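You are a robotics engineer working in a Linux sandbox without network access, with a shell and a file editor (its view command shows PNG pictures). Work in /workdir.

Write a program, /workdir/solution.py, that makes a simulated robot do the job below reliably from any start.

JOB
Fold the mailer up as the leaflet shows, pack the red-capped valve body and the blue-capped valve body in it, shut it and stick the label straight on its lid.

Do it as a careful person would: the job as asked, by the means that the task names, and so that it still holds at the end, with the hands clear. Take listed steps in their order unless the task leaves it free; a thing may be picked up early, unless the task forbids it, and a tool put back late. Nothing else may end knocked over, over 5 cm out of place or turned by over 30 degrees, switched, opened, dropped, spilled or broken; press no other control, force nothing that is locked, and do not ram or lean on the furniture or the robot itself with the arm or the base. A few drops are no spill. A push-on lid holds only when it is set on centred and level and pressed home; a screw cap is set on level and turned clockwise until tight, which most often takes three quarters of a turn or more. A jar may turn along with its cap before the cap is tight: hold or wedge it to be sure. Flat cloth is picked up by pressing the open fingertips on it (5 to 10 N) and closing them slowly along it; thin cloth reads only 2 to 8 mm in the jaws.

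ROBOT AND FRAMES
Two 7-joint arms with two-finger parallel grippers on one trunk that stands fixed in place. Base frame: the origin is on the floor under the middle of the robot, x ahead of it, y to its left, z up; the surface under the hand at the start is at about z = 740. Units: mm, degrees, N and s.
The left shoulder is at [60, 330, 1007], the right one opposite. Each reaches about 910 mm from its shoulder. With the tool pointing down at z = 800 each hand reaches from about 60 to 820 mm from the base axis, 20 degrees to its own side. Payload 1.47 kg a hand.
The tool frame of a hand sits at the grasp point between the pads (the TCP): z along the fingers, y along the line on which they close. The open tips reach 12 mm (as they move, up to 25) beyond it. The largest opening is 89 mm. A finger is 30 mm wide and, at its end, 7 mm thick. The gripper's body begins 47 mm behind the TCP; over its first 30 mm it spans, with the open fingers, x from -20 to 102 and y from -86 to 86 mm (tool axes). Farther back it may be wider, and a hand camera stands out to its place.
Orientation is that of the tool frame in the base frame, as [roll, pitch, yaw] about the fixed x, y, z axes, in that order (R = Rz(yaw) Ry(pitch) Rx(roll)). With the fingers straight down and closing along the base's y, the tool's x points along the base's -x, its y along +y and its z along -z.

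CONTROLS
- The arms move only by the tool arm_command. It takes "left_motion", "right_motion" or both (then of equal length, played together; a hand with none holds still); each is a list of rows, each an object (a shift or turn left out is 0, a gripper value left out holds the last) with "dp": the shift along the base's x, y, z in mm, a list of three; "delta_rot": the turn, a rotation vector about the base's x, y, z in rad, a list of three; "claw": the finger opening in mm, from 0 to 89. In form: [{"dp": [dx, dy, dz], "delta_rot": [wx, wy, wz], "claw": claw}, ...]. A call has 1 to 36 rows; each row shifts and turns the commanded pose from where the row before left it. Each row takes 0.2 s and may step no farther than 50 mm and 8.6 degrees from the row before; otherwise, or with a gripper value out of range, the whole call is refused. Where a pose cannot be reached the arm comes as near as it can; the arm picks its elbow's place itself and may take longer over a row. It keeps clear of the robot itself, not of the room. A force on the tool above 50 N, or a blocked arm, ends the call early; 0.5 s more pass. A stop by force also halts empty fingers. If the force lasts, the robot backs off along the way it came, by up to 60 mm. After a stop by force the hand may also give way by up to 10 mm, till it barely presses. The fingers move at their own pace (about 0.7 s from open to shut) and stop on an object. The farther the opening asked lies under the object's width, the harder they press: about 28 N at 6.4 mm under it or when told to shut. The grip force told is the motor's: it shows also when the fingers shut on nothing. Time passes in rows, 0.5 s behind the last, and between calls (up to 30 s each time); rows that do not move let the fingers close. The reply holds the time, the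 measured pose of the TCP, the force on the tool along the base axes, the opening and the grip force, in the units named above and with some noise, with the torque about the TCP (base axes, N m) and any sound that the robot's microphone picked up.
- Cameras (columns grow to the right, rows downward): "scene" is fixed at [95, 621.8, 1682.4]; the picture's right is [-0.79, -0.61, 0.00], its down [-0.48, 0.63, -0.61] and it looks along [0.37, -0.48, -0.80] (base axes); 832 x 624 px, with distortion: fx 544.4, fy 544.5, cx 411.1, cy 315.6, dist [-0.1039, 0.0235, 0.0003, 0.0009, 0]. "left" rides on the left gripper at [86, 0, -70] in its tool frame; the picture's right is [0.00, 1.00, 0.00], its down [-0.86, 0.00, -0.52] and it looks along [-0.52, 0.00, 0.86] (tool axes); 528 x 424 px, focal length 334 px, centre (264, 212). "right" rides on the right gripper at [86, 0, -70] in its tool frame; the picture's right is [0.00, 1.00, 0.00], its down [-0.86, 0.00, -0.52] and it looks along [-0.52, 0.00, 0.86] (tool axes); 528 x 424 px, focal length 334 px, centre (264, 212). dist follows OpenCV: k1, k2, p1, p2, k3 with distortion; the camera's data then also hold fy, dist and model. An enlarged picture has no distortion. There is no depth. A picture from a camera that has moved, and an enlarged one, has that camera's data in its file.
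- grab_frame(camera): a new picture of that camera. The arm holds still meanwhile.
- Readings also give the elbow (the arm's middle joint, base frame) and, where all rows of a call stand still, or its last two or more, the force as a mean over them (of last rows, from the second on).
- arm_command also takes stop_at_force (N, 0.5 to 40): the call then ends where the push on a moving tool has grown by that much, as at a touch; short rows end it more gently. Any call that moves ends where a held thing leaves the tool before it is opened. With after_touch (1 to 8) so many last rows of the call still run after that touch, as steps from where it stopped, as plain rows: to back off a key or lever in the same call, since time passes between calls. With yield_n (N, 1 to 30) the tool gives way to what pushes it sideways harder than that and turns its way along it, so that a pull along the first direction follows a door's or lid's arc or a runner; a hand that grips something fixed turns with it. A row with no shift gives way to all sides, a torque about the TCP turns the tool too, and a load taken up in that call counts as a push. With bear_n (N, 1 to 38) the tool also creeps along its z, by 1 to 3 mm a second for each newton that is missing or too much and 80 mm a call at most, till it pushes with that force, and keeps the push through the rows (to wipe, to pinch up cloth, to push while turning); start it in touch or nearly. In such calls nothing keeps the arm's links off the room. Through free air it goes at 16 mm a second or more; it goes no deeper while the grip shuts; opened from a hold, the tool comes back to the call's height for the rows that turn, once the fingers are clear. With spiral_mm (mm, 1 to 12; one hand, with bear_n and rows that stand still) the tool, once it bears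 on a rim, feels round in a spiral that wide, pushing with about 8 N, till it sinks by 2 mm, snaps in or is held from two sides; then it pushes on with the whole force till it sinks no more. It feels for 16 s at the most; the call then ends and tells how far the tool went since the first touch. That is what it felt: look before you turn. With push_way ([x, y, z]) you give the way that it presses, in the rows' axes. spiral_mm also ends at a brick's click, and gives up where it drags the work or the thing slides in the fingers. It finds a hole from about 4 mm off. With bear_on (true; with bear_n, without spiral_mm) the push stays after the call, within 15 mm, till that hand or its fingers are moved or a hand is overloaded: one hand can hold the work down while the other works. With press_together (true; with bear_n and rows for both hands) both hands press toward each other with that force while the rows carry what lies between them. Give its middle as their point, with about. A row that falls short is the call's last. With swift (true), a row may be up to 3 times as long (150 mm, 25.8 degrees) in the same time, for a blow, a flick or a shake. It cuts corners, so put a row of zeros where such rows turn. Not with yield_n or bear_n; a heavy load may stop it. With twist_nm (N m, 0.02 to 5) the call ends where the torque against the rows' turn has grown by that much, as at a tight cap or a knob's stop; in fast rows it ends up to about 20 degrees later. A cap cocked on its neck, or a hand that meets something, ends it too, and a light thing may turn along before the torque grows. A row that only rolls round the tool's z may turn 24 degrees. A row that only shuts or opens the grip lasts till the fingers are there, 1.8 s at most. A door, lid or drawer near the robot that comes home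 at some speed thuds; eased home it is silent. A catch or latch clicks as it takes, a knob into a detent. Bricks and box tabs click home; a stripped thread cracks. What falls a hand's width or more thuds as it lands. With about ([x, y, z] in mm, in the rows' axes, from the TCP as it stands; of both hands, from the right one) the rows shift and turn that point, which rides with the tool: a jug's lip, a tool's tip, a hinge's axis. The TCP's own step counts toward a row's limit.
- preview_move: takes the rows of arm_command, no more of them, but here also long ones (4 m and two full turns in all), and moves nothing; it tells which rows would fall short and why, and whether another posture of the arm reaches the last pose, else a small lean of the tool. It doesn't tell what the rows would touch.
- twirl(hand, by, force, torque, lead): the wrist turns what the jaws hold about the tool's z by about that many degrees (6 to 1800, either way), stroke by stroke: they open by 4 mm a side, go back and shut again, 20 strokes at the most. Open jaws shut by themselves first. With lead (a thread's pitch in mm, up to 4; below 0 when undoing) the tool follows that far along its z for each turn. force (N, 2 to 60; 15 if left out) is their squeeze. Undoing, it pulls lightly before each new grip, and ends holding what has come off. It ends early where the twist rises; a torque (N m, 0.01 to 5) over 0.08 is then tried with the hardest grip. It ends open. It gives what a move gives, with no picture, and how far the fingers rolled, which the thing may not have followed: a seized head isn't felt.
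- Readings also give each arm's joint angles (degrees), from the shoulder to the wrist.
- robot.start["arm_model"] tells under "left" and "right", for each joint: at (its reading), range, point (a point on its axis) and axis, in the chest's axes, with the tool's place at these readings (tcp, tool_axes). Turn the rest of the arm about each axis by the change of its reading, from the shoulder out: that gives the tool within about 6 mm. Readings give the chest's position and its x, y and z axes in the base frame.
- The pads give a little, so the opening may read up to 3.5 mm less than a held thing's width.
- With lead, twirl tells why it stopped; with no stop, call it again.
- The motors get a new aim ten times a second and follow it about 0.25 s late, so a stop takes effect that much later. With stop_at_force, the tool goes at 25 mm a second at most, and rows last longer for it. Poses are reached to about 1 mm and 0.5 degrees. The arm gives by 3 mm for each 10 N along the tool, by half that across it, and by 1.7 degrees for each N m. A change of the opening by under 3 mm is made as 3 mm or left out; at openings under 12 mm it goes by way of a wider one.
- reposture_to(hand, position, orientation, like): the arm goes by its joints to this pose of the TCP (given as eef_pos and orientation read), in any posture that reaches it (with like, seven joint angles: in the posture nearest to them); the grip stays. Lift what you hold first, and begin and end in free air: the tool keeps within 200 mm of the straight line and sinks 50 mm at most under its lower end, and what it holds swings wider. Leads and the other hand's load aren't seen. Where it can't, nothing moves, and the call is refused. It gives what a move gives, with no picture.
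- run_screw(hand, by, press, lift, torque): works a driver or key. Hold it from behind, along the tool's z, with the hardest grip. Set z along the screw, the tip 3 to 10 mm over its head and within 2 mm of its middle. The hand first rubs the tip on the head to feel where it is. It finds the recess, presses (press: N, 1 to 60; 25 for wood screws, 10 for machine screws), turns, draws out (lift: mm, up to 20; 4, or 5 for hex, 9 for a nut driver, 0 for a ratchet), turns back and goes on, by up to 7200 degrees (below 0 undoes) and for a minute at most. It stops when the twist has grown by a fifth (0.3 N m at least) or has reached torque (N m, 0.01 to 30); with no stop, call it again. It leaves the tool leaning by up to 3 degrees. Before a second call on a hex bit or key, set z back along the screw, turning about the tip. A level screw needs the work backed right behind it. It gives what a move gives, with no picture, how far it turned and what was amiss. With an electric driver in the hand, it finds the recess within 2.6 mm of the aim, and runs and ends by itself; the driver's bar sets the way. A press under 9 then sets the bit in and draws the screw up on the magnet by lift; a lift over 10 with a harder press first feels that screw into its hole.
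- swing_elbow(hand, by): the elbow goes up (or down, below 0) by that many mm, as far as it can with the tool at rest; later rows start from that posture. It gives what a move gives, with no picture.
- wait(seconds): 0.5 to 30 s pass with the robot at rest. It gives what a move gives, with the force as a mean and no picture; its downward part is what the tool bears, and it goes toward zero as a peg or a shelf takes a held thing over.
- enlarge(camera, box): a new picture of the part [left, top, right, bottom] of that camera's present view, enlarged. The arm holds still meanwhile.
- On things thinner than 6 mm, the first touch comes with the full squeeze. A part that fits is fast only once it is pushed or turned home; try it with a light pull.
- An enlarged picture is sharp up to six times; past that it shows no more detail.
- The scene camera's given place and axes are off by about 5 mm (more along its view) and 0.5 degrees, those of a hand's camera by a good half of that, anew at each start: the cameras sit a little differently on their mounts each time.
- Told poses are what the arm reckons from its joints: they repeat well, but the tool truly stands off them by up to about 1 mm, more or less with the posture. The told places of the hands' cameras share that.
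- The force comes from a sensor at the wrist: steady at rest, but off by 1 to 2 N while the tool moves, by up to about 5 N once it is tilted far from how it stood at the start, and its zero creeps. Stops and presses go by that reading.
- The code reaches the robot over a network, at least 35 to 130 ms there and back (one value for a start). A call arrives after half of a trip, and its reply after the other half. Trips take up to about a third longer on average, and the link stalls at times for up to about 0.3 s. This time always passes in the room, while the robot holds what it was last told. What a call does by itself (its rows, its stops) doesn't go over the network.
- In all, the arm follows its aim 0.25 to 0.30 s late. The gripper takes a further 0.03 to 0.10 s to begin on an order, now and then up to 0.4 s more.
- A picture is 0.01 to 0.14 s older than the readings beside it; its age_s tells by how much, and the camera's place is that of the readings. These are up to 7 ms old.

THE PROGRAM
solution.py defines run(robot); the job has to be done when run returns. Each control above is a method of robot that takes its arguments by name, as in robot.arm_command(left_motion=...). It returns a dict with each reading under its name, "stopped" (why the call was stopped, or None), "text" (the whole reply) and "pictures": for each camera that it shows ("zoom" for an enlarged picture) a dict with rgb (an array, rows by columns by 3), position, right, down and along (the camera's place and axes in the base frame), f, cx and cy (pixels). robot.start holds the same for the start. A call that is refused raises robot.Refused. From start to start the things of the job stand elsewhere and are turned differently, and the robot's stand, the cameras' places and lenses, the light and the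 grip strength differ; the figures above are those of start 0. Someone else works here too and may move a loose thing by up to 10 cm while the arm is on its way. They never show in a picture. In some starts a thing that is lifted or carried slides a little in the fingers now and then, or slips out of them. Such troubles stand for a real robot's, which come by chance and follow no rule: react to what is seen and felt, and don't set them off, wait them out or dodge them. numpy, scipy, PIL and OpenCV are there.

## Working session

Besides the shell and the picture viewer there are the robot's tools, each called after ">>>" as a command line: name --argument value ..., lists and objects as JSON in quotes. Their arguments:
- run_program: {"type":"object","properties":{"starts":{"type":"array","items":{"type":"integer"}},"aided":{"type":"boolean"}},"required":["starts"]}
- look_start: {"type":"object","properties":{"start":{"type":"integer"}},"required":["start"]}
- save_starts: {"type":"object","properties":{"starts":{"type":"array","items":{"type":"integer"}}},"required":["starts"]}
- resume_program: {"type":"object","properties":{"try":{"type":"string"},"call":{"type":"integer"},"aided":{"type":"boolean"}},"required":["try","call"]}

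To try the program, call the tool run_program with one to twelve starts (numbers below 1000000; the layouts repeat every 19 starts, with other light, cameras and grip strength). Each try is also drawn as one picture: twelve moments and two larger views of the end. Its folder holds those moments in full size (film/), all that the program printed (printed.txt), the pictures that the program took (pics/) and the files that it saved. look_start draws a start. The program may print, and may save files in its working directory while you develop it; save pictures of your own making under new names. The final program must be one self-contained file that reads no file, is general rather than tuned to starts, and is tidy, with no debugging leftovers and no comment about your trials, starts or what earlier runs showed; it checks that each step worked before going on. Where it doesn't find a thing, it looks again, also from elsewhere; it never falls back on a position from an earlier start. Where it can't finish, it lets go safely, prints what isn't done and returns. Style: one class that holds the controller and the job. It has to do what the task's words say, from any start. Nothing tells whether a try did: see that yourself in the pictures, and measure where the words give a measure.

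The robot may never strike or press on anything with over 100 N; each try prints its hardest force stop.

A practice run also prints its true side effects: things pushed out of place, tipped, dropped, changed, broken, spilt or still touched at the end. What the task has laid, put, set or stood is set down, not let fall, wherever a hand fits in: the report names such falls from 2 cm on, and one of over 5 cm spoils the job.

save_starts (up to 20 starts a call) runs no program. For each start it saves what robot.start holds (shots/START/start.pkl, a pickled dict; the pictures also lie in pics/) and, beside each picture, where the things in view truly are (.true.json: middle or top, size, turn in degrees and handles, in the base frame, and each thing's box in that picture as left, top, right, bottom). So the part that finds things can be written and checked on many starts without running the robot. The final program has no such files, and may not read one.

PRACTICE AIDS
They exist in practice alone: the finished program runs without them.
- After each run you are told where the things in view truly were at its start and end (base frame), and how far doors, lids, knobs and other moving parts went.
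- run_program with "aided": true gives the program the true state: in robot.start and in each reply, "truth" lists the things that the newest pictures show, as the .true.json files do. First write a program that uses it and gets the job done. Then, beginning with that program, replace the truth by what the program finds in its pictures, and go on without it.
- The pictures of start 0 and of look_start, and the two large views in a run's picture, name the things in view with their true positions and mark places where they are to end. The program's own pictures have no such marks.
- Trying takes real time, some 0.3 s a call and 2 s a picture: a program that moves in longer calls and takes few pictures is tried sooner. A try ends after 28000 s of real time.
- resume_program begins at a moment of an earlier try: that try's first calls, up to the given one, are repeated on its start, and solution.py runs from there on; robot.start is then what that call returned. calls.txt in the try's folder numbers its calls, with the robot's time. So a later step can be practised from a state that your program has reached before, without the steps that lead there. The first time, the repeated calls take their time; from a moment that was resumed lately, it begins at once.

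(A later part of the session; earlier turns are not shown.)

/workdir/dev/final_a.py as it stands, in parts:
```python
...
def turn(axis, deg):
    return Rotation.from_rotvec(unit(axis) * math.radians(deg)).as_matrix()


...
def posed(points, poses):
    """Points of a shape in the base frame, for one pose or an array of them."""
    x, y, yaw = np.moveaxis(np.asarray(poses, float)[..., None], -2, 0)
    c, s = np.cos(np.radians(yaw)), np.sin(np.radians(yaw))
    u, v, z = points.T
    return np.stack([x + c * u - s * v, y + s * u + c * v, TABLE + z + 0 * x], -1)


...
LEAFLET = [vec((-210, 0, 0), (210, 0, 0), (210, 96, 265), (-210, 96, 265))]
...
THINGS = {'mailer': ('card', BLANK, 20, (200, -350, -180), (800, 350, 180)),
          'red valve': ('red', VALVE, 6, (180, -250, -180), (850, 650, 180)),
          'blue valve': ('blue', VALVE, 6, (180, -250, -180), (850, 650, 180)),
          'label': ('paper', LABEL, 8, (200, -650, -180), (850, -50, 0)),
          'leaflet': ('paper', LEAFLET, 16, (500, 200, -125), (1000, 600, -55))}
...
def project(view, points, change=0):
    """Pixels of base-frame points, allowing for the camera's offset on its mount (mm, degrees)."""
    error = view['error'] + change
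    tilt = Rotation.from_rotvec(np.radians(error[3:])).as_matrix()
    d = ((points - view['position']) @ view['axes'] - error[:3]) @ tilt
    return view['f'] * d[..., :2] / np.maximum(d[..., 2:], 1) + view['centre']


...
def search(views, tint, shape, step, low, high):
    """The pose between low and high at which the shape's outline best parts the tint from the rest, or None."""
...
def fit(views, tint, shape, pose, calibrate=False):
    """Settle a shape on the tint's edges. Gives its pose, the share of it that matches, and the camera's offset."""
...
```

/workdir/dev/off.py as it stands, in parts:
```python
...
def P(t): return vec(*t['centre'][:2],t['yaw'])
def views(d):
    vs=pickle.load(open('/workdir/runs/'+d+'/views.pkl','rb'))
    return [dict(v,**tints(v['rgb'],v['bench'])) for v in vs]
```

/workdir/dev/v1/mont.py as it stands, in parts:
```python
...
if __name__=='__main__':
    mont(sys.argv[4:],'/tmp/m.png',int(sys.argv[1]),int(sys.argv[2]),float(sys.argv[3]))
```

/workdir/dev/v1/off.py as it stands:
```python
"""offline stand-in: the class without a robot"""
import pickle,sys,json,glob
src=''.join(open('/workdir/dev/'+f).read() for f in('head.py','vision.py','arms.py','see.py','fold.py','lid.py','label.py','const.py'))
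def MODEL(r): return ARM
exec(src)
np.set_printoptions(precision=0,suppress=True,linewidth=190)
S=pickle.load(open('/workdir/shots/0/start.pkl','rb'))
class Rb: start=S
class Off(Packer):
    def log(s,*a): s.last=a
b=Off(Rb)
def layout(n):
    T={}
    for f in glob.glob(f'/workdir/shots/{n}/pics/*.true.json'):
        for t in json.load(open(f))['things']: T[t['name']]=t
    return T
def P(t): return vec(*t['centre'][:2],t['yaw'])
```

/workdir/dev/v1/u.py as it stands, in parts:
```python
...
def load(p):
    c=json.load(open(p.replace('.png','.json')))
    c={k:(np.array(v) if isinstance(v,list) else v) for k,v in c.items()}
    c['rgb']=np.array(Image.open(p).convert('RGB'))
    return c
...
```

```bash
cd /workdir; cat dev/see.py dev/label.py
```

```text
    # ---------------------------------------------------------------- looking

    def view(self, hand):
        picture = self.robot.grab_frame(camera=hand)['pictures'][hand]
        rgb = picture['rgb']
        if hand not in self.bench:
            self.bench[hand] = bench_colour(rgb)
        return dict(tints(rgb, self.bench[hand]), rgb=rgb, error=self.mount[hand], f=picture['f'],
                    position=vec(*picture['position']), centre=vec(picture['cx'], picture['cy']),
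                    axes=np.column_stack([picture[k] for k in ('right', 'down', 'along')]))

    def look(self, hand, target, distance, azimuth, lean):
        """A view of a point, with the camera on the hand's side given by azimuth (positive is outward)."""
        out = turn(Z, -SIDE[hand] * azimuth) @ X
        r = frame(out * sin(lean) - Z * cos(lean), out)
        self.travel(hand, [(target - r @ (EYE + distance * SIGHT), r, OPEN)])
        return self.view(hand)

    def spot(self, name, views, near=None):
        """Note where the views show a thing, anywhere or near a pose. Tells whether they do."""
        tint, shape, step, low, high = THINGS[name]
        if near is not None:
            low, high = np.r_[near[:2] - 130, low[2]], np.r_[near[:2] + 130, high[2]]
        pose = detect(views, tint, shape, step, low, high)
        if pose is not None:
            self.at[name] = pose
        return pose is not None

    def find(self, hand, name, views=()):
        """Locate a thing in these views, or else from one place after another."""
        if views and self.spot(name, views):
            return
        spots = [self.at[name][:2]] if name in self.at else []
        spots += [(x, -SIDE[hand] * y) for x, y in ((520, 150), (380, 400), (640, 400), (380, 0), (640, 0))]
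        for (x, y), azimuth in zip(spots, (-80, 0) * 3):
            if self.spot(name, [self.look(hand, vec(x, y, TABLE), 480, azimuth, 35)]):
                return
        raise Trouble(f'the {name} is not to be seen')

    def survey(self):
        """Find everything on the bench."""
        views = {h: [self.look(h, vec(480, -330 * SIDE[h], TABLE), 540, 90, 25)] for h in HANDS}
        self.edge = bench_edge(views['left'] + views['right'])
        self.find('right', 'mailer', views['left'] + views['right'])
        for hand in HANDS:
            self.calibrate(hand)
            views[hand].append(self.look(hand, vec(620, -330 * SIDE[hand], TABLE), 560, -20, 45))
        self.find('right', 'label', views['right'])
        for name in VALVES:
            self.find('left', name, views['left'])
        self.spot('leaflet', views['left'])

    def calibrate(self, hand):
        """Learn how a camera sits on its mount from two opposite views of the flat mailer."""
        for _ in range(3):
            self.lay(self.at['mailer'])
            views = [self.look(hand, self.place(0, 50, 0), 400, *stance) for stance in ((90, 10), (-90, 35))]
            pose, share, error = fit(views, 'card', BLANK, self.at['mailer'], calibrate=True)
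            if share > .65:
                self.mount[hand] += error
                self.lay(pose)
                return
            self.find(hand, 'mailer', views[1:])
        raise Trouble('the flat mailer is not seen clearly')

    def matches(self, *views):
        """Correct the mailer's pose by these views. Tells whether they show it about there."""
        pose, share, _ = fit(views, 'card', self.shape, self.at['mailer'])
        if share > .35:
            self.lay(pose)
        return share > .35

    def locate(self, hand):
        """Look down on the mailer, note its pose and give the view."""
        span = vec(130, 130, 40)
        for stance in (420, -90, 35), (450, -20, 31), (540, -90, 35):
            view = self.look(hand, self.place(70 * SIDE[hand], 10, 0), *stance)
            if self.matches(view):
                return view
            pose = detect([view], 'card', self.shape, 10, self.at['mailer'] - span, self.at['mailer'] + span)
            if pose is not None:
                self.lay(pose)
                return view
        raise Trouble('the mailer does not look as it should')

    def lean(self, view):
        """How steeply the back wall and the lid stand."""
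        return slant(view, self.at['mailer'], BACK_PANELS[:4], CREASE, range(0, 101, 2))

    def stands_out(self, hand, faces):
        """Whether card still shows at one of these faces, which are given for the right side."""
        s = SIDE[hand]
        view = self.look(hand, self.place(130 * s, 130, 0), 420, -90, 35)
        probes = [posed((face + face.mean(0)) / 2 * (s, 1, 1), self.at['mailer']) for face in faces]
        return any(np.nan_to_num(sample(view['card'], project(view, p))).mean() > .7 for p in probes)

    # ---------------------------------------------------------------- making room

    def obstacles(self, valves=()):
        """Points round the label's feeder, the leaflet and these valves."""
        things = [('label', FEEDER), ('leaflet', LEAFLET)] + [(name, VALVE) for name in valves]
        return np.vstack([posed(outline(shape, 15)[0], self.at[name]) for name, shape in things if name in self.at])

    def route(self, stage, shape, start, valves=()):
        """Poses that take the mailer past the obstacles to a place with room for a stage, as near as may be."""
        taken, feet, regions = STAGES[stage]
        obstacles = self.obstacles(valves)
        poses = np.vstack([lattice(region, (12, 12, 3)) for region in regions])
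        if any(all(a - 4 <= p <= b + 4 for p, (a, b) in zip(start, region)) for region in regions):
            poses = np.vstack([poses, start])
        borne = posed(feet, poses)[..., 0].min(1) - self.edge
        room = np.minimum(clearance(taken, poses, obstacles).min(1), 2 * borne + 25)
        far = np.abs(poses - start) @ (1, 1, 4)
        goal = poses[np.argmax(np.minimum(room, 40) + np.minimum(room, 20) - far / 25 - 15 * (far > 0))]
        detours = lattice([(-120, 120), (-120, 120), (-.5, .5)], (30, 30, .25))
        detours *= vec(1, 1, goal[2] - start[2]) * (goal != start).any()
        vias = (start + goal) / 2 + detours
        ways = np.hstack([np.linspace(a, b, 9, axis=1)[:, 1:] for a, b in ((start, vias), (vias, goal))])
        room = clearance(shape, ways, obstacles).min(1).reshape(len(vias), -1)
        strain = np.maximum(0, 20 - room).sum(1) + np.maximum(0, self.edge + 5 - ways[..., 0]).sum(1)
        return ways[np.argmin(strain + np.abs(detours) @ (.1, .1, .2))]

    def make_room(self):
        """Move the valves out of the way of the folding."""
        def room(points):
            return np.min([clearance(shape, poses, points).min(0) for shape, poses in taken], 0)

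        way = self.route('back wall', REAR, self.at['mailer'])
        onward = self.route('sides', STANDING, way[-1])
        taken = [(FRONT_ROOM, self.at['mailer']), (REAR, way), (FLAPS, onward),
                 (STAGES['back wall'][0], way[-1]), (STAGES['sides'][0], onward[-1])]
        spots = lattice([(max(self.edge + 70, 300), 720), (100, 540)], (10, 10))
        for _ in range(6):
            rooms = {name: room(self.at[name][None])[0] for name in VALVES}
            name, other = sorted(rooms, key=rooms.get)
            if rooms[name] > 60:
                return
            self.park(name, spots, room(spots), self.at[other])
        raise Trouble('there is no room to fold the mailer')

    # ---------------------------------------------------------------- the valves

    def take_valve(self, name, azimuth):
        """Grip a valve by its top cap, with the camera at the azimuth that suits the valve's yaw."""
        def grip(height):
            x, y, yaw = self.at[name]
            return vec(x, y, TABLE + height + reach(30)), frame(-Z, turn(Z, azimuth(yaw)) @ X), 56

        for _ in range(4):
            self.travel('left', [grip(170), grip(33)])
            for height in 170, 85, 85, 85, 85:
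                self.move({'left': grip(height)}, step=30)
                aimed = self.at[name]
                if not self.spot(name, [self.view('left')], aimed):
                    self.find('left', name)
                    break
                if abs(wrap(self.at[name][2] - aimed[2])) > 15:
                    break
                if height < 100 and np.linalg.norm((self.at[name] - aimed)[:2]) < 3:
                    self.move({'left': [grip(33)] * 2}, step=18)
                    self.move({'left': (None, None, 0)})
                    if 22 < self.width('left') < 35:
                        self.held['left'] = 15
                        return
                    self.move({'left': [grip(33)] * 3 + [grip(170)]})
                    break
        raise Trouble(f'the {name} is not to be gripped')

    def set_down(self, name, way, put):
        """Carry the held valve along a way, lower it until it stands and see where it is."""
        try:
            self.move({'left': way + [shifted(put, 9 * Z)]}, step=25)
            self.move({'left': shifted(put, -4 * Z)}, step=2, stop_at_force=2)
        except Trouble as trouble:
            print(f'Trouble in carrying the {name}: {trouble}.')
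        self.held.clear()
        self.at[name] = vec(*self.aim['left'][0][:2], self.at[name][2])
        self.move({'left': [(None, None, 44)] * 2 + [self.lifted('left', 190)]}, step=30)
        self.find('left', name, [self.view('left')])

    def park(self, name, spots, room, other):
        """Set a valve down at the nearest of these spots that has room."""
        start = self.at[name][:2]
        passing = np.linalg.norm(np.linspace(start, spots, 12)[2:] - other[:2], axis=2).min(0)
        apart = np.linalg.norm(spots[:, None] - self.obstacles()[:, :2], axis=2).min(1)
        room = np.min([room - 80, passing - 90, apart - 90], 0)
        spot = spots[np.argmax(np.minimum(room, 0) * 10 - np.linalg.norm(spots - start, axis=1))]
        self.take_valve(name, lambda yaw: -100)
        p, r = self.aim['left']
        put = vec(*spot, p[2]), r, None
        self.set_down(name, [(p + 12 * Z, r, None), shifted(put, 12 * Z)], put)

    def pack(self, name):
        """Stand a valve lengthwise in its half of the tray."""
        def twist(yaw):
            return wrap(self.at['mailer'][2] - yaw, -20, 180)

        def slot(yaw):
            return (self.place(VALVES[name], 4, 0) + 11.5 * turn(Z, yaw)[:, 1])[:2]

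        self.withdraw('right')
        self.release()
        self.locate('left')
        self.take_valve(name, lambda yaw: -105 - (twist(yaw) + 20) * 2 / 9)
        (p, r), yaw = self.aim['left'], self.at[name][2]
        put = vec(*slot(yaw + twist(yaw)), p[2] + 3), turn(Z, twist(yaw)) @ r, None
        way = [(p + 92 * Z, r, None), shifted(put, 89 * Z)]
        u, v, z = self.local(way[0][0])
        if v > 45:  # From behind the tray the way leads round the lid.
            way[1:1] = (self.place(min(u, -290), v, z), r, None), (self.place(-290, -10, z), put[1], None)
        self.set_down(name, way, put)
        yaw = self.at[name][2]
        if np.linalg.norm(self.at[name][:2] - slot(yaw)) > 10 or abs(wrap(twist(yaw), 0, 180)) > 15:
            raise Trouble(f'the {name} is not in its place')
        self.loose.remove(name)

    # ---------------------------------------------------------------- the label

    @staticmethod
    def label_grip(pose, z, slew, width=None):
        """The waypoint of the right hand on the corner of a label that lies at a pose and height."""
        along = vec(-sin(slew) * cos(12), cos(slew) * cos(12), -sin(12))
        r = turn(Z, pose[2]) @ frame(along, np.cross(along, Z))
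        return backed((posed(vec((*CORNER, z)), pose)[0], r, width), reach(0))

    def label_place(self):
        return vec(*self.place(LABEL_U, 0, 0)[:2], self.at['mailer'][2])

    def label_seen(self, view, z, droop=np.eye(3)):
        """The pose of the label over the lid, with its corner at a height and the rest turned down about that."""
        shape = [(LABEL[0] - (*CORNER, 75)) @ droop.T + (*CORNER, z)]
        pose = detect([view], 'paper', shape, 6, self.label_place() - 45, self.label_place() + 45, least=.3)
        if pose is None:
            self.slew = None
            raise Trouble('the label is not over the lid')
        return pose

    def laying_plan(self, slew):
        above, down = (self.label_grip(self.label_place(), z, slew) for z in (130, 96))
        return [above, backed(down, 48)]

    def peel(self):
        """Pinch the label's free corner and lift it off the feeder."""
        def plan(slew):
            grip = self.label_grip(self.at['label'], 75, slew, 26)
            return [backed(grip, 50), grip, *self.laying_plan(slew)]

        def freedom(slew):
            score, path = self.posture('right', plan(slew))
            return min(5, score, 168 - path[0][3])  # An elbow bent farther brings the wrist against the shoulder.

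        self.find('right', 'label')
        self.locate('left')
        slew = max((54, 48, 60, 44, 41, 66, 72), key=freedom)
        self.travel('right', plan(slew))
        self.move({'right': [self.label_grip(self.at['label'], 75, slew, w) for w in (26, 26, 0, 0, 0)]}, step=15)
        self.slew = slew
        self.move({'right': self.label_grip(self.at['label'], 90, slew)}, step=4)
        self.move({'right': self.label_grip(self.at['label'], 134, slew)}, step=12)

    def label(self):
        """Line the label up over the lid, lay it on and pin it while the fingers slip out from under it."""
        if self.slew is None:
            self.peel()
        slew, goal, plan = self.slew, self.label_place(), self.laying_plan(self.slew)
        if self.aim['right'][0][2] > TABLE + 250 or not self.reaches('right', plan):
            self.withdraw('left')
            self.travel('right', [shifted(plan[0], 30 * Z), *plan])
            self.locate('left')
        for _ in range(4):
            self.move({'right': self.label_grip(goal, 130, slew)}, step=20)
            view = self.view('left')
            self.matches(view)
            miss = self.label_place() - self.label_seen(view, 130, turn((cos(slew), sin(slew), 0), -22))
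            miss[2] *= abs(miss[2]) > 3  # A drooping label's yaw is seen less well than the grip keeps it.
            if np.abs(miss).max() < 3:
                break
            goal = goal + miss
        self.move({'right': self.label_grip(goal, 112, slew)}, step=6)
        self.move({'right': self.label_grip(goal, 92, slew)}, step=2, stop_at_force=3)
        height = 96 + self.aim['right'][0][2] - self.label_grip(goal, 92, slew)[0][2]
        pin = self.tool((LABEL_U + 76 - height, 6, 98), -Z, -X)
        self.travel('left', [shifted(pin, 80 * Z), pin])
        self.move({'left': pin})
        self.move({'left': [STILL] * 12}, bear_n=8, push_way=[0, 0, -1], bear_on=True)
        self.slew, off = None, self.label_grip(goal, height, slew, 12)
        self.move({'right': [off] * 3 + [backed(off, 48)]}, step=4)
        self.move({'right': self.lifted('right', 200)})
        self.withdraw('right')

    def rub(self):
        """Press the label on along its length and see that it lies straight within the lid."""
        for u in 6, 36, -32:
            top = self.tool((LABEL_U + u, 0, 86), -Z, -X)
            self.move({'left': [self.lifted('left', 125), shifted(top, 15 * Z), top]}, step=20)
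            self.move({'left': [STILL] * 7}, bear_n=8)
        pose = self.label_seen(self.locate('left'), 77)
        self.withdraw('left')
        u, v, _ = self.local(vec(*pose[:2], TABLE))
        askew = pose[2] - self.at['mailer'][2]
        if abs(askew) > 5 or abs(u) > 45 or abs(v - 2) > 9:
            raise Trouble(f'the label lies {askew:.0f} degrees askew and {math.hypot(u - LABEL_U, v):.0f} mm off')

    # ---------------------------------------------------------------- the job

    def clear(self):
        """Take both hands off the work, the one that holds it last. A peeled label stays in the fingers."""
        hands = sorted(HANDS, key=self.held.__contains__)
        self.held.clear()
        if self.shape is STANDING:
            self.shape = SLACK
        for hand in hands:
            try:
                if hand == 'right' and self.slew is not None:
                    self.withdraw(hand)
                else:
                    self.let_go(hand)
            except (Trouble, self.robot.Refused) as trouble:
                print(f'Trouble in clearing the {hand} hand: {trouble}.')

    def attempt(self, what, step, *args):
        """Do a step, starting it afresh after a trouble. Tells whether it got done."""
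        for _ in range(3):
            try:
                step(*args)
                return True
            except (Trouble, self.robot.Refused) as trouble:
                print(f'Trouble in {what}: {trouble}.')
                self.clear()
        return False

    def steps(self):
        return [('finding the things', self.survey),
                ('raising the front wall', self.front_wall),
                ('raising the back wall', self.back_wall),
                *((f'folding the {hand} ears', self.ears, hand) for hand in reversed(HANDS)),
                *((f'rolling the {hand} side over', self.side, hand) for hand in HANDS),
                *((f'packing the {name}', self.pack, name) for name in VALVES),
                ('creasing the tuck flap', self.tuck),
                *((f'folding the {hand} wing', self.wing, hand) for hand in HANDS),
                ('shutting the lid', self.shut),
                ('laying the label on', self.label),
                ('pressing the label on', self.rub)]

    def run(self):
        steps = self.steps()
        for k, step in enumerate(steps):
            if not self.attempt(*step):
                print('Not done:', ', '.join(what for what, *_ in steps[k:]) + '.')
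                return
        print('The mailer is folded, packed, shut and labelled.')
```

```bash
cd /workdir; cat dev/vision.py dev/devtail.py dev/off.py dev/x4.py; ls runs | tail -25
```

```text
# -------------------------------------------------------------------- shapes, as lists of flat faces

def flat(corners, z=2.5):
    return np.array([(u, v, z) for u, v in corners], float)


def oblong(u0, u1, v0, v1, z=2.5):
    return flat([(u0, v0), (u1, v0), (u1, v1), (u0, v1)], z)


def upright(a, b, top):
    return vec((*a, 0), (*b, 0), (*b, top), (*a, top))


def disc(radius, z):
    return flat([(radius * cos(a), radius * sin(a)) for a in range(0, 360, 20)], z)


def mirrored(*faces):
    return [face * vec(s, 1, 1) for face in faces for s in (-1, 1)]


def hinged(faces, v, angle):
    """Faces turned about the crease that runs across the mailer at v."""
    return [(face - v * Y) @ turn(X, angle).T + v * Y for face in faces]


# The mailer's panels. The front and back creases lie at v = -CREASE and v = CREASE.
CREASE = 46.6
FLOOR = oblong(-108, 108, -CREASE, CREASE)
FLAP = flat([(108, -47.5), (183.5, -47.5), (190, -43.5), (262, -40.5),
             (262, 40.5), (190, 43.5), (183.5, 47.5), (108, 47.5)])
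EAR = flat([(104, 49.7), (146.2, 49.7), (146.2, 103.7), (121, 118.7), (104, 118.7)])
WING = flat([(96, 122.5), (112, 126), (129, 134), (146, 146), (162, 161), (162, 173), (153, 182), (96, 202)])
COVER = flat([(-96.5, 121), (96.5, 121), (96.5, 209.5), (91.5, 209.5), (91.5, 258), (85, 272), (71, 277),
              (-71, 277), (-85, 272), (-91.5, 258), (-91.5, 209.5), (-96.5, 209.5)])
BACK_PANELS = [oblong(-104.7, 104.7, 46, 121.4), COVER, *mirrored(WING, EAR)]
FRONT_PANELS = [oblong(-104.7, 104.7, -120.7, -46), *mirrored(EAR * vec(1, -1, 1))]
FLAPS = [FLOOR, *mirrored(FLAP)]
FRONT = upright((-105, -48), (105, -48), 74)
LID = oblong(-96.5, 96.5, 121, 209.5)
BACK = hinged([BACK_PANELS[0], LID], CREASE, 60)
ROLLED = mirrored(upright((111, -47.5), (111, 47.5), 76), oblong(99.5, 111, -44, 44, 77))
WALLS = [FLOOR, FRONT, *ROLLED, upright((-105, 48), (105, 48), 77)]

# How the mailer looks, from flat to shut.
BLANK = FLAPS + BACK_PANELS + FRONT_PANELS
REAR = FLAPS + BACK_PANELS
STANDING = FLAPS + [upright((-146, -48), (146, -48), 74), *BACK]
SLACK = FLAPS + hinged(FRONT_PANELS[:1], -CREASE, -46) + BACK
HALF = [FLOOR, (FLAP - 108 * X) @ turn(Y, 18) + 108 * X, FRONT, *BACK, *ROLLED[::2]]
TRAY = [FLOOR, FRONT, *BACK, *ROLLED]
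AJAR = WALLS + hinged([LID] + hinged([COVER[3:-1]], 209.5, 51), CREASE, 88)
BOX = WALLS + [oblong(-104.7, 104.7, -44, 48, 77)]

# The other things: a valve's four caps, the label on its feeder, the leaflet on its stand.
VALVE = [disc(15, 54), disc(15, 44), oblong(-12, 12, -39, -27, 15), *mirrored(oblong(27, 39, -12, 12, 15))]
LABEL = [oblong(-50, 50, -35, 35, 75)]
FEEDER = [oblong(-60, 60, -35, 107, 75)]
LEAFLET = [vec((-210, 0, 0), (210, 0, 0), (210, 96, 265), (-210, 96, 265))]

# Where along the mailer each valve and the label go, and where the label is held.
VALVES = {'red valve': 43, 'blue valve': -43}
LABEL_U = 20
CORNER = (28, -28)

# Each thing's tint, shape and search step, and the lowest and highest pose at which it is sought.
THINGS = {'mailer': ('card', BLANK, 20, (200, -350, -180), (800, 350, 180)),
          'red valve': ('red', VALVE, 6, (180, -250, -180), (850, 650, 180)),
          'blue valve': ('blue', VALVE, 6, (180, -250, -180), (850, 650, 180)),
          'label': ('paper', LABEL, 8, (200, -650, -180), (850, -50, 0)),
          'leaflet': ('paper', LEAFLET, 16, (500, 200, -125), (1000, 600, -55))}

# For each stage: the room that card and hands take, the points that the bench has to bear,
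# and the ranges of x, y and yaw in which the arms can do it.
FEET = flat([(-108, -40), (108, -40)])
FRONT_ROOM = BLANK + [oblong(-110, 110, -260, 25)]
WING_ROOM = [flat([(0, -100), (205, -65), (310, 100), (310, 270), (0, 170)]),
             flat([(0, 110), (-205, -30), (-205, -65), (0, -100)])]
STAGES = {
    'back wall': (
        BLANK + [flat([(-90, -120), (-215, 225), (-170, 245), (50, 300), (165, 300), (165, 235)])], FEET + 55 * Y,
        [((390, 430), (-80, 100), (-92, -87)), ((345, 385), (0, 200), (-110, -100)),
         ((340, 405), (-160, -110), (-90, -80)), ((430, 450), (-60, 0), (-89, -85))]),
    'sides': (
        mirrored(flat([(0, -110), (300, -105), (300, 80), (190, 125), (0, 150)])), FEET,
        [((430, 560), (-150, 180), (-96, -84))]),
    'tuck': (
        [flat([(205, -65), (205, -30), (90, 160), (-250, 185), (-315, -35), (0, -115)])], FEET,
        [((400, 490), (-50, 160), (-92, -86)), ((440, 570), (60, 160), (-82, -74))]),
    'left wing': (
        mirrored(*WING_ROOM)[::2] + [flat([(0, 0), (-490, -20), (-490, 290), (-170, 250)])], FEET,
        [((380, 490), (-100, 100), (-79, -72)), ((360, 400), (-160, 40), (-88, -80)),
         ((470, 560), (-40, 160), (-68, -60))]),
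    'right wing': (
        WING_ROOM, FEET,
        [((380, 490), (-100, 100), (-108, -101)), ((360, 400), (-40, 160), (-100, -92)),
         ((470, 560), (-160, 40), (-120, -112))]),
    'label': (
        [flat([(-110, -50), (170, -170), (260, -130), (230, -40), (110, 50), (-110, 50)])], FEET,
        [((460, 540), (-60, 120), (-88, -80))])}


# -------------------------------------------------------------------- pictures

# A hand camera's place and line of sight, in tool axes.
EYE, SIGHT = vec(86, 0, -70), vec(-sin(31.1), 0, cos(31.1))


def project(view, points, change=0):
    """Pixels of base-frame points, allowing for the camera's offset on its mount (mm, degrees)."""
    error = view['error'] + change
    tilt = Rotation.from_rotvec(np.radians(error[3:])).as_matrix()
    d = ((points - view['position']) @ view['axes'] - error[:3]) @ tilt
    return view['f'] * d[..., :2] / np.maximum(d[..., 2:], 1) + view['centre']


def sample(image, pixels):
    """The image's values at an array of pixels, and nan outside it."""
    values = map_coordinates(image, [pixels[..., 1].ravel(), pixels[..., 0].ravel()], order=1, cval=np.nan)
    return values.reshape(pixels.shape[:-1])


def bench_colour(rgb):
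    """The logarithm of the bench's colour, from a picture that mostly shows the bench."""
    light = np.log(rgb.reshape(-1, 3)[::7] + np.float32(8))
    light = light[light.mean(1) > np.percentile(light.mean(1), 25)]
    warmth = light[:, 0] - light[:, 2]
    return np.median(light[warmth <= np.median(warmth)], 0)


def tints(rgb, bench):
    """How much each pixel looks like card, paper or a coloured cap, from 0 to 1."""
    light = np.log(cv2.GaussianBlur(rgb.astype('f4'), (0, 0), .7) + 8) - bench
    r, g, b = np.moveaxis(light, 2, 0)
    pale = cv2.morphologyEx(light.min(2), cv2.MORPH_CLOSE, np.ones((5, 5)))
    levels = {'card': np.minimum(r - b - .28, .6 - r + g), 'red': r - g - .5, 'blue': b - r - .45,
              'paper': pale - np.median(pale) - .33}
    return {name: np.clip(.5 + level / .2, 0, 1) for name, level in levels.items()}


def search(views, tint, shape, step, low, high):
    """The pose between low and high at which the shape's outline best parts the tint from the rest, or None."""
    def seen(points):
        return sum(np.nan_to_num(sample(v[tint], project(v, points)), nan=.5) - .5 for v in views)

    span = max(np.abs(face[:, :2]).max() for face in shape)
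    steps = vec(step, step, math.degrees(step / span) * 1.5)
    poses = lattice(zip(low, high), steps)
    poses = poses[seen(posed(np.array([face.mean(0) for face in shape]), poses)).mean(1) > 0]
    if not len(poses):
        return None
    points, _, out = outline(shape, span / 4)
    around = lattice([(-1, 1)] * 3, [.5] * 3)
    for k in 1, .5, .25:
        scores = [(seen(posed(points - k * step * out, part)) - seen(posed(points + k * step * out, part))).sum(1)
                  for part in np.array_split(poses, len(poses) // 2000 + 1)]
        best = poses[np.concatenate(scores).argmax()]
        poses = best + around * steps * k
    return best


def silhouette(view, shape, pose, error=0):
    """A picture that is 1 where the shape shows at this pose."""
    covered = np.zeros(view['rgb'].shape[:2], 'f4')
    for face in shape:
        cv2.fillPoly(covered, [np.rint(16 * project(view, posed(face, pose), error)).astype('i4')], 1, shift=4)
    return covered


def edges(view, tint, shape, pose, within, error):
    """The silhouette's points, their normals in the picture, and the tint's edge beside each (nan if none)."""
    points, along, out = outline(shape, 5)
    at, ahead, beyond = (project(view, posed(p, pose), error) for p in (points, points + along, points + out))
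    normals = (ahead - at) @ vec((0, 1), (-1, 0))
    normals *= (np.sign(((beyond - at) * normals).sum(1)) / np.linalg.norm(normals, axis=1))[:, None]
    covered = silhouette(view, shape, pose, error)
    free = np.max([sample(covered, at + k * normals) for k in (2, within + 1)], 0) < .5
    free &= (points[:, 2] < 100) | (tint != 'card')  # The upright lid sways, so it only counts for what it hides.
    points, at, normals = points[free], at[free], normals[free]
    offsets = np.arange(-within, within + .1, .5)
    across = sample(view[tint], at[:, None] + offsets[:, None] * normals[:, None])
    crisp = (across[:, 0] > .7) & (across[:, -1] < .3)
    shift = np.where(crisp, across.mean(1) * (2 * within + .5) - within - .25, np.nan)
    return points, normals, at + normals * shift[:, None]


def fit(views, tint, shape, pose, calibrate=False):
    """Settle a shape on the tint's edges. Gives its pose, the share of it that matches, and the camera's offset."""
    def misses(s):
        return s[3] + np.concatenate([((project(v, posed(p, s[:3]), s[4:]) - edge) * n).sum(1)
                                      for v, (p, n, edge) in zip(views, found)])

    state = start = np.r_[pose, np.zeros(7)]
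    doubts = np.r_[50, 50, 20, .5, np.maximum(1e-3, calibrate * vec(3, 3, 5, .3, .3, 0))]
    for within in 9, 9, 6, 4, 3, 3:
        found = [edges(v, tint, shape, state[:3], within, state[4:]) for v in views]
        for _ in range(2):
            miss = misses(state)
            slopes = np.nan_to_num([(misses(state + d) - miss) * 100 for d in np.eye(10) / 100])
            weights = np.nan_to_num(.2 / (1 + (3 * miss / within) ** 2))
            state = state - np.linalg.solve(slopes * weights @ slopes.T + np.diag(doubts ** -2.),
                                            slopes * weights @ np.nan_to_num(miss) + (state - start) / doubts ** 2)
    return state[:3], (np.abs(misses(state)) < 2).sum() / max(len(miss), 12), state[4:]


def detect(views, tint, shape, step, low, high, least=.35):
    """The pose of a shape between low and high, or None if less than this share of its outline shows."""
    pose = search(views, tint, shape, step, low, high)
    if pose is None:
        return None
    if shape is VALVE:  # A side cap may hide behind the top one, so take the quarter turn that covers most colour.
        pose = max((pose + yaw * Z for yaw in (0, 90, 180, -90)),
                   key=lambda pose: sum((silhouette(v, shape, pose) * (v[tint] - .5)).sum() for v in views))
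    pose, share, _ = fit(views, tint, shape, pose)
    return pose if share > least else None


def slant(view, pose, faces, v, angles):
    """The angle about the crease at v at which the faces' outline best parts the card from the rest."""
    def contrast(angle):
        points, _, out = outline(hinged(faces, v, angle), 8)
        inner, outer = (sample(view['card'], project(view, posed(points + k * out, pose))) for k in (-4, 4))
        return np.nansum(inner - outer)

    return abs(max(angles, key=contrast))


def bench_edge(views):
    """The x of the bench's front edge, where the colour changes all along a line in both hands' views."""
    xs, ys = np.arange(205, 540, 2), np.arange(100, 560, 6)
    steps = []
    for view, hand in zip(views, HANDS):
        pixels = project(view, np.stack(np.broadcast_arrays(xs[:, None], -SIDE[hand] * ys, TABLE), -1))
        light = np.stack([sample(np.log(c + 8.), pixels) for c in np.moveaxis(view['rgb'], 2, 0)], -1)
        steps.append(np.nanmedian(light[5:] - light[:-5], 1) @ vec((.3, 2), (.3, 0), (.3, -2)))
    steps = np.linalg.norm(steps, axis=2).mean(0)
    return xs[steps.argmax()] + 5 if steps.max() > .06 else xs[0]




import sys, pickle, traceback
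np.set_printoptions(precision=1, suppress=True, linewidth=170)
_fit = fit
DEV = []


def fit(views, tint, shape, pose, calibrate=False):
    r = _fit(views, tint, shape, pose, calibrate)
    if DEV:
        b = DEV[0]; name = {'card': 'mailer', 'red': 'red valve', 'blue': 'blue valve', 'paper': 'label'}[tint]
        b.log('fit', tint, r[0], round(r[1], 2), r[2] if calibrate else '', b.true(name))
    return r


class Dev(Packer):
    T = {}
    verbose = False
    views = []
    focus = (-80, 0, 60)

    def __init__(self, robot):
        self.T = {t['name']: t for t in robot.start.get('truth') or []}
        dev = self
        class Proxy:
            start = dict(robot.start, arm_model=robot.start.get('arm_model') or ARM)
            def __getattr__(_, k):
                f = getattr(robot, k)
                if k == 'Refused': return f
                def call(**kw):
                    try: r = f(**kw)
                    except robot.Refused as e:
                        dev.log('REFUSED', k, str(e)[:140]); raise
                    if k == 'grab_frame': dev.T.update({t['name']: t for t in r.get('truth') or []})
                    if k == 'preview_move': dev.log('preview', r['text'].split('\n')[0][:150])
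                    if k in ('arm_command', 'reposture_to'): dev.note(r)
                    return r
                return call
        super().__init__(Proxy())
        DEV.append(self)

    def log(self, *a):
        print(' '.join(' '.join(map(str, ('%.0f' % self.now['t'], *a))).split()).replace('[ ', '['), file=open('log.txt', 'a'))

    def note(self, r):
        t = [l for l in r['text'].split('\n') if l and not l.startswith(('left_', 'right_', 'chest', 't:', 'left joints', 'right joints'))]
        t = [l[:200] for l in t if 'as was asked' not in l and not l.startswith(('Done', 'Motion done', 'stops so far'))]
        if t: self.log('!', '|'.join(t))

    def move(self, paths, *a, **k):
        who = sys._getframe(1).f_code.co_name
        try:
            return super().move(paths, *a, **k)
        finally:
            if who not in ('travel', 'withdraw', 'move', 'let_go') and self.axes is not None:
                self.log('.', who, *[self.feel(h) for h in HANDS if h in paths or np.linalg.norm(self.force(h)) > 6])
                if self.verbose and who in self.verbose: self.truth('   ', force=True)
                if self.verbose and who + '+' in self.verbose: self.shot('   ', 130, self.focus)

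    def feel(self, hand):
        p, r = self.pose(hand)
        return '%s %s F %s w %s g %.0f' % (hand[0], self.local(p + r[:, 2] * reach(self.now[hand + '_width'])), (self.axes.T @ self.force(hand)).round().astype(int), self.now[hand + '_width'], self.now[hand + '_gripper_force'])

    def truth(self, tag='', box=None, force=False):
        if not self.T and not box: return
        r = self.robot.enlarge(camera='scene', box=box) if box else self.robot.grab_frame(camera='scene')
        seen = {t['name']: t for t in r.get('truth') or []}
        self.T.update(seen)
        m, l = seen.get('mailer'), seen.get('label')
        self.log(tag, m and '%d,%d,%d/%d/%d' % (*m['centre'], m['yaw'], m['tilt']), ' '.join('%s=%.0f' % (''.join(w[0] for w in n.split()[1:]), t['now']) for n, t in sorted(seen.items()) if 'now' in t and abs(t['now']) > .6 and not (abs(t['now'] - 89.5) < 1 and ('ear' in n or 'outer' in n))),
                 'label %d,%d,%d/%d/%d' % (*l['centre'], l['yaw'], l['tilt']) if l and self.shape is BOX else '')

    def shot(self, tag='', size=170, at=(0, 0, 60)):
        if self.axes is None: return
        c = self.robot.start['pictures'].get('scene') or SCENE
        d = self.place(*at) - np.array(c['position']); z = d @ c['along']
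        x, y = c['cx'] + c['f'] * (d @ c['right']) / z, c['cy'] + c['f'] * (d @ c['down']) / z
        self.truth(tag, box=[int(x - size * .67), int(y - size * .5), int(x + size * .67), int(y + size * .5)])

    def view(self, hand):
        view = super().view(hand)
        self.views.append({'shape': self.shape} | {k: np.copy(view[k]) for k in ('rgb', 'error', 'position', 'f', 'centre', 'axes')} | {'hand': hand, 'bench': self.bench[hand], 'at': dict(self.at), 'T': dict(self.T), 't': self.now['t']})
        return view

    def true(self, name):
        t = self.T.get(name.replace(' valve', '-capped valve body'))
        if not t: return ''
        p = vec(*t['centre'][:2], t['yaw'])
        if 'valve' in name: p[:2] += 11.5 * turn(Z, p[2])[:2, 1]
        return 'true %s' % p + (' z %s tilt %s' % (t['centre'][2], t['tilt']) if t.get('tilt', 0) > 3 else '')

    def clear(self):
        self.log('RETRY', sys.exc_info()[1]); self.shot()
        super().clear()

    def go(self, first=0, last=99, state=None):
        if state:
            self.__dict__.update(pickle.loads(state)); self.shape = globals()[self.shape]; self.lay(self.at['mailer'])
        try:
            for k, (what, step, *args) in list(enumerate(self.steps()))[first:last]:
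                self.wait(.5 + k / 100)
                self.log('####', k, what)
                st = {n: getattr(self, n) for n in ('at', 'mount', 'bench', 'depth', 'held', 'loose', 'edge', 'aim', 'slew')}
                st['shape'] = [n for n in ('BLANK', 'REAR', 'SLACK', 'STANDING', 'HALF', 'TRAY', 'AJAR', 'BOX') if globals()[n] is self.shape][0]
                open('state%d.pkl' % k, 'wb').write(pickle.dumps(st))
                if not self.attempt(what, step, *args):
                    self.log('TROUBLE', what); print('NOT DONE', what); break
                self.truth('end')
        except Exception as e:
            self.log('TROUBLE', what, repr(e), traceback.format_exc()[-400:]); print('TROUBLE', what, repr(e))
            self.shot()
        finally:
            pickle.dump(self.views, open('views.pkl', 'wb'))


def _logged(name):
    def f(self, *a, **k):
        r = getattr(Packer, name)(self, *a, **k)
        self.log(name, *[x for x in a if isinstance(x, str)], r[-1] if name == 'route' else r)
        return r
    setattr(Dev, name, f)


for _n in 'route', 'lean', 'stands_out', 'lifting_style':
    _logged(_n)
"""offline stand-in: the class without a robot"""
import pickle,sys,json,glob
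exec(''.join(open('/workdir/dev/'+f).read() for f in('head.py','vision.py','arms.py','see.py','fold.py','lid.py','label.py','const.py')))
np.set_printoptions(precision=1,suppress=True,linewidth=190)
S=pickle.load(open('/workdir/shots/0/start.pkl','rb'))
class Rb: start=dict(S,arm_model=ARM)
b=Packer(Rb)
def layout(n):
    T={}
    for f in glob.glob(f'/workdir/shots/{n}/pics/*.true.json'):
        for t in json.load(open(f))['things']: T[t['name']]=t
    return T
def P(t): return vec(*t['centre'][:2],t['yaw'])
def views(d):
    vs=pickle.load(open('/workdir/runs/'+d+'/views.pkl','rb'))
    return [dict(v,**tints(v['rgb'],v['bench'])) for v in vs]
def _attempt(self, what, step, *a):
    try: step(*a); return True
    except Trouble as t: self.log('RETRY', t); return False
Dev.attempt = _attempt
087_start51
087_start54
087_start57
087_start58
087_start59
087_start60
087_start61
088_start1012
088_start1013
088_start1014
088_start1015
088_start1016
088_start1017
088_start1018
088_start1019
088_start1020
088_start1021
089_start1012
089_start1015
089_start1021
090_start1015
091_start1015
092_start1015
093_start1015
094_start1021
```

```bash
cd /workdir; cat > /tmp/lf.py <<'E'
from off import *
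for d in ('087_start51','082_start22','082_start41','083_start41'):
    vs=pickle.load(open('/workdir/runs/'+d+'/views.pkl','rb'))
    print(d, 'seen at', vs[-1]['at'].get('leaflet'))
    last=None;lt=0
    for v in vs:
        t=v['T'].get('leaflet')
        if t:
            p=P(t)
            if last is None or np.abs(p-last).max()>1: print('  ',round(lt),'->',round(v['t']),v['hand'],p,t.get('size'))
            last=p
        lt=v['t']
E
dev/g /tmp/lf.py; grep -n '####' runs/087_start51/log.txt | cut -c1-80; W=150 N=40 dev/ps 51 9 10 087
```

```text
087_start51 seen at None
   8 -> 15 right [660. 463. -84.] [420.0, 193.0, 265.0]
   563 -> 574 right [706. 464. -88.] [420.0, 193.0, 265.0]
082_start22 seen at None
   8 -> 15 right [695. 448. -94.] [420.0, 193.0, 265.0]
   638 -> 645 right [707. 442. -92.] [420.0, 193.0, 265.0]
082_start41 seen at None
   0 -> 5 left [695. 448. -94.] [420.0, 193.0, 265.0]
   631 -> 636 right [709. 439. -91.] [420.0, 193.0, 265.0]
083_start41 seen at None
   0 -> 5 left [695. 448. -94.] [420.0, 193.0, 265.0]
   624 -> 629 right [713. 441. -90.] [420.0, 193.0, 265.0]
1:1 #### 0 finding the things
10:47 #### 1 raising the front wall
43:123 #### 2 raising the back wall
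61:174 #### 3 folding the right ears
72:210 #### 4 folding the left ears
86:257 #### 5 rolling the left side over
101:300 #### 6 rolling the right side over
120:365 #### 7 packing the red valve
133:397 #### 8 packing the blue valve
146:424 #### 9 creasing the tuck flap
160:475 #### 10 folding the left wing
175:510 #### 11 folding the right wing
192:566 #### 12 shutting the lid
205:608 #### 13 laying the label on
222:659 #### 14 pressing the label on
424 #### 9 creasing the tuck flap
430 fit card [441.1 98. -93. ] 0.62 true [442. 99. -93.]
430 route tuck [441.1 98. -93. ]
438 . take_wall r [47.9 -46.3 54.6] F [1 1 -1] w 20.5 g 0
439 . take_wall r [48.2 -46.1 55.2] F [3 3 2] w 2.9 g 24
440 . take_wall r [47.9 -46.5 55.2] F [2 3 -1] w 2.9 g 25
443 fit card [440.3 98.8 -92.3] 0.46 true [441. 99. -93.]
443 lean 60
453 . tuck l [-47.9 139.4 162.7] F [-1 0 0] w 3.2 g 25
458 . tuck l [-47.9 106.3 154.4] F [0 -1 0] w 3.2 g 25
465 . tuck l [-49.1 7.5 178.2] F [-3 2 -2] w 2.9 g 25
468 . tuck l [-100.8 -9.8 206.7] F [0 0 0] w 30.1 g 0
474 stands_out left False
474 end 440,99,741/-93/0 bw=91 fw=90 liw=99 lwt=81 l=3 riw=99 rwt=81 tf=50
475 #### 10 folding the left wing
477 route left wing [435. 100. -79.]
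478 . slide r [56. -39.7 55.2] F [0 1 0] w 2.9 g 25
480 fit card [435.7 98.7 -80. ] 0.55 true [435. 100. -80.]
483 ! the left wrist leant on something, up to 10 N
485 ! the left wrist leant on something, up to 12 N
490 . wing l [-128.1 71.4 120.2] F [0 1 0] w 60.2 g 0
492 . wing l [-111.7 31.4 120.3] F [-1 1 0] w 57.0 g 0
494 . wing l [-54.2 26.7 119.8] F [-1 0 0] w 49.6 g 0
495 . wing l [-54.2 36.2 119.7] F [0 -1 0] w 22.4 g 1
503 . wing l [-198.5 17.2 199. ] F [0 0 0] w 88.3 g 0
508 stands_out left False
508 route tuck [440. 93.3 -79.3]
509 . slide r [53.1 -42.7 55.3] F [0 -1 0] w 2.9 g 25
509 end 438,96,741/-79/0 bw=89 fw=90 liw=98 lwt=81 l=1 riw=98 rwt=81 tf=50
```

```bash
cd /workdir; cat > /tmp/lf.py <<'E'
from off import *
import os
for d in sorted(glob.glob('/workdir/runs/08[2-9]_start*')):
    if not os.path.exists(d+'/views.pkl'): continue
    vs=pickle.load(open(d+'/views.pkl','rb'))
    if not vs: continue
    n=int(d.split('start')[1])
    T=[v['T']['leaflet'] for v in vs if 'leaflet' in v['T']]
    print(d[-14:], n%19, vs[-1]['at'].get('leaflet'), P(T[0]) if T else '', (P(T[-1])-P(T[0])) if T else '', 'leant', open(d+'/log.txt').read().count('leant'))
E
dev/g /tmp/lf.py
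```

```text
ns/082_start22 3 None [695. 448. -94.] [12. -6.  2.] leant 0
ns/082_start23 4 [711.7 283.1 -82.8] [806. 297. -83.] [0. 0. 0.] leant 0
ns/082_start38 0 [666.3 393.5 -93.7] [762. 386. -94.] [0. 0. 0.] leant 0
ns/082_start39 1 [858.2 338.2 -97.7] [953. 324. -97.] [0. 0. 0.] leant 0
ns/082_start40 2 [594.3 293.  -84.1] [689. 307. -84.] [0. 0. 0.] leant 0
ns/082_start41 3 None [695. 448. -94.] [14. -9.  3.] leant 0
ns/082_start42 4 [712.5 283.4 -82.9] [806. 297. -83.] [0. 0. 0.] leant 0
ns/082_start43 5 [686.3 318.3 -96.6] [780. 311. -96.] [0. 0. 0.] leant 0
ns/083_start41 3 None [695. 448. -94.] [18. -7.  4.] leant 0
ns/083_start43 5 [686.3 319.5 -96.7] [780. 311. -96.] [0. 0. 0.] leant 0
ns/083_start44 6 [850.  346.2 -96.5] [946. 335. -97.] [0. 0. 0.] leant 0
ns/083_start45 7 [781.2 304.5 -94.6] [876. 297. -95.] [0. 0. 0.] leant 0
ns/083_start46 8 [860.1 338.1 -94.4] [955. 329. -95.] [0. 0. 0.] leant 0
ns/083_start47 9 [776.2 331.5 -91.1] [871. 329. -91.] [0. 0. 0.] leant 0
ns/083_start48 10 [ 773.7  395.  -106.7] [ 863.  364. -107.] [0. 0. 0.] leant 0
ns/083_start49 11 [831.  197.5 -89.5]   leant 0
ns/084_start49 11 [830.6 197.3 -89.4]   leant 0
ns/084_start50 12 [846.  324.1 -84.2] [940. 337. -84.] [0. 0. 0.] leant 0
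ns/084_start51 13 None [660. 463. -84.] [0. 0. 0.] leant 0
ns/084_start52 14 [750.7 224.8 -94.6] [845. 217. -95.] [0. 0. 0.] leant 0
ns/084_start53 15 [734.2 356.2 -87.1] [831. 363. -87.] [0. 0. 0.] leant 0
ns/084_start54 16 [676.6 388.9 -87.7] [771. 394. -88.] [0. 0. 0.] leant 0
ns/084_start55 17 [682.7 263.3 -77.1] [774. 287. -77.] [0. 0. 0.] leant 0
ns/084_start56 18 [767.5 326.8 -84.2] [862. 338. -84.] [0. 0. 0.] leant 0
ns/085_start51 13 None   leant 0
ns/086_start51 13 None   leant 0
ns/087_start49 11 [831.  197.4 -89.4]   leant 0
ns/087_start51 13 None [660. 463. -84.] [46.  1. -4.] leant 2
ns/087_start54 16 [676.3 388.8 -87.7] [771. 394. -88.] [0. 0. 0.] leant 0
ns/087_start57 0 [667.7 391.2 -94.6] [762. 386. -94.] [0. 0. 0.] leant 0
ns/087_start58 1 [857.9 337.4 -97.4] [953. 324. -97.] [0. 0. 0.] leant 0
ns/087_start59 2 [595.2 293.1 -84. ] [689. 307. -84.] [0. 0. 0.] leant 0
ns/087_start60 3 [604.2 458.2 -94.1] [695. 448. -94.] [0. 0. 0.] leant 0
ns/087_start61 4 [713.4 282.9 -82.9] [806. 297. -83.] [0. 0. 0.] leant 0
/089_start1012 5 [685.  316.4 -96.6] [780. 311. -96.] [0. 0. 0.] leant 0
/089_start1015 8 [860.6 336.2 -95. ] [955. 329. -95.] [0. 0. 0.] leant 0
/089_start1021 14 [749.8 224.4 -94.4] [845. 217. -95.] [0. 0. 0.] leant 0
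```

```bash
cd /workdir; cat > /tmp/lf.py <<'E'
from off import *
from PIL import Image
ims=[]
for d in ('087_start51','083_start41'):
    vs=views(d)
    L=[v for v in vs[:8] if v['hand']=='left']
    print([round(v['t']) for v in L])
    t=[v['T']['leaflet'] for v in vs if 'leaflet' in v['T']][0]
    p=P(t); p[:2]-=95*turn(Z,p[2])[:2,1]
    print(p)
    tint,shape,step,low,high=THINGS['leaflet']
    U=[L[0],L[3]]
    s=search(U,tint,shape,step,low,high); print('search',s, fit(U,tint,shape,s)[:2] if s is not None else None, fit(U,tint,shape,p)[:2])
    row=[]
    for v in (L[0],L[3]):
        im=v['rgb'].copy()
        cv2.polylines(im,[np.rint(project(v,posed(LEAFLET[0],p))).astype('i4')],True,(255,0,0),1)
        row+= [im]
    row.append(np.repeat((L[3]['paper']*255).astype('u1')[...,None],3,2))
    ims.append(np.hstack(row))
Image.fromarray(np.vstack(ims)).save('/tmp/m.png')
E
dev/g /tmp/lf.py
```

```text
[8, 20, 26, 30]
[565.5 453.1 -84. ]
search [621.  440.  -83.7] (array([619.7, 440.3, -84.2]), np.float64(0.2865013774104683)) (array([567. , 457.9, -84.2]), np.float64(0.3309178743961353))
[5, 15, 21, 25]
[600.2 454.6 -94. ]
search [601.4 460.  -94.8] (array([604. , 457.2, -93.4]), np.float64(0.3463541666666667)) (array([603. , 458.2, -93.9]), np.float64(0.3756476683937824))
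```

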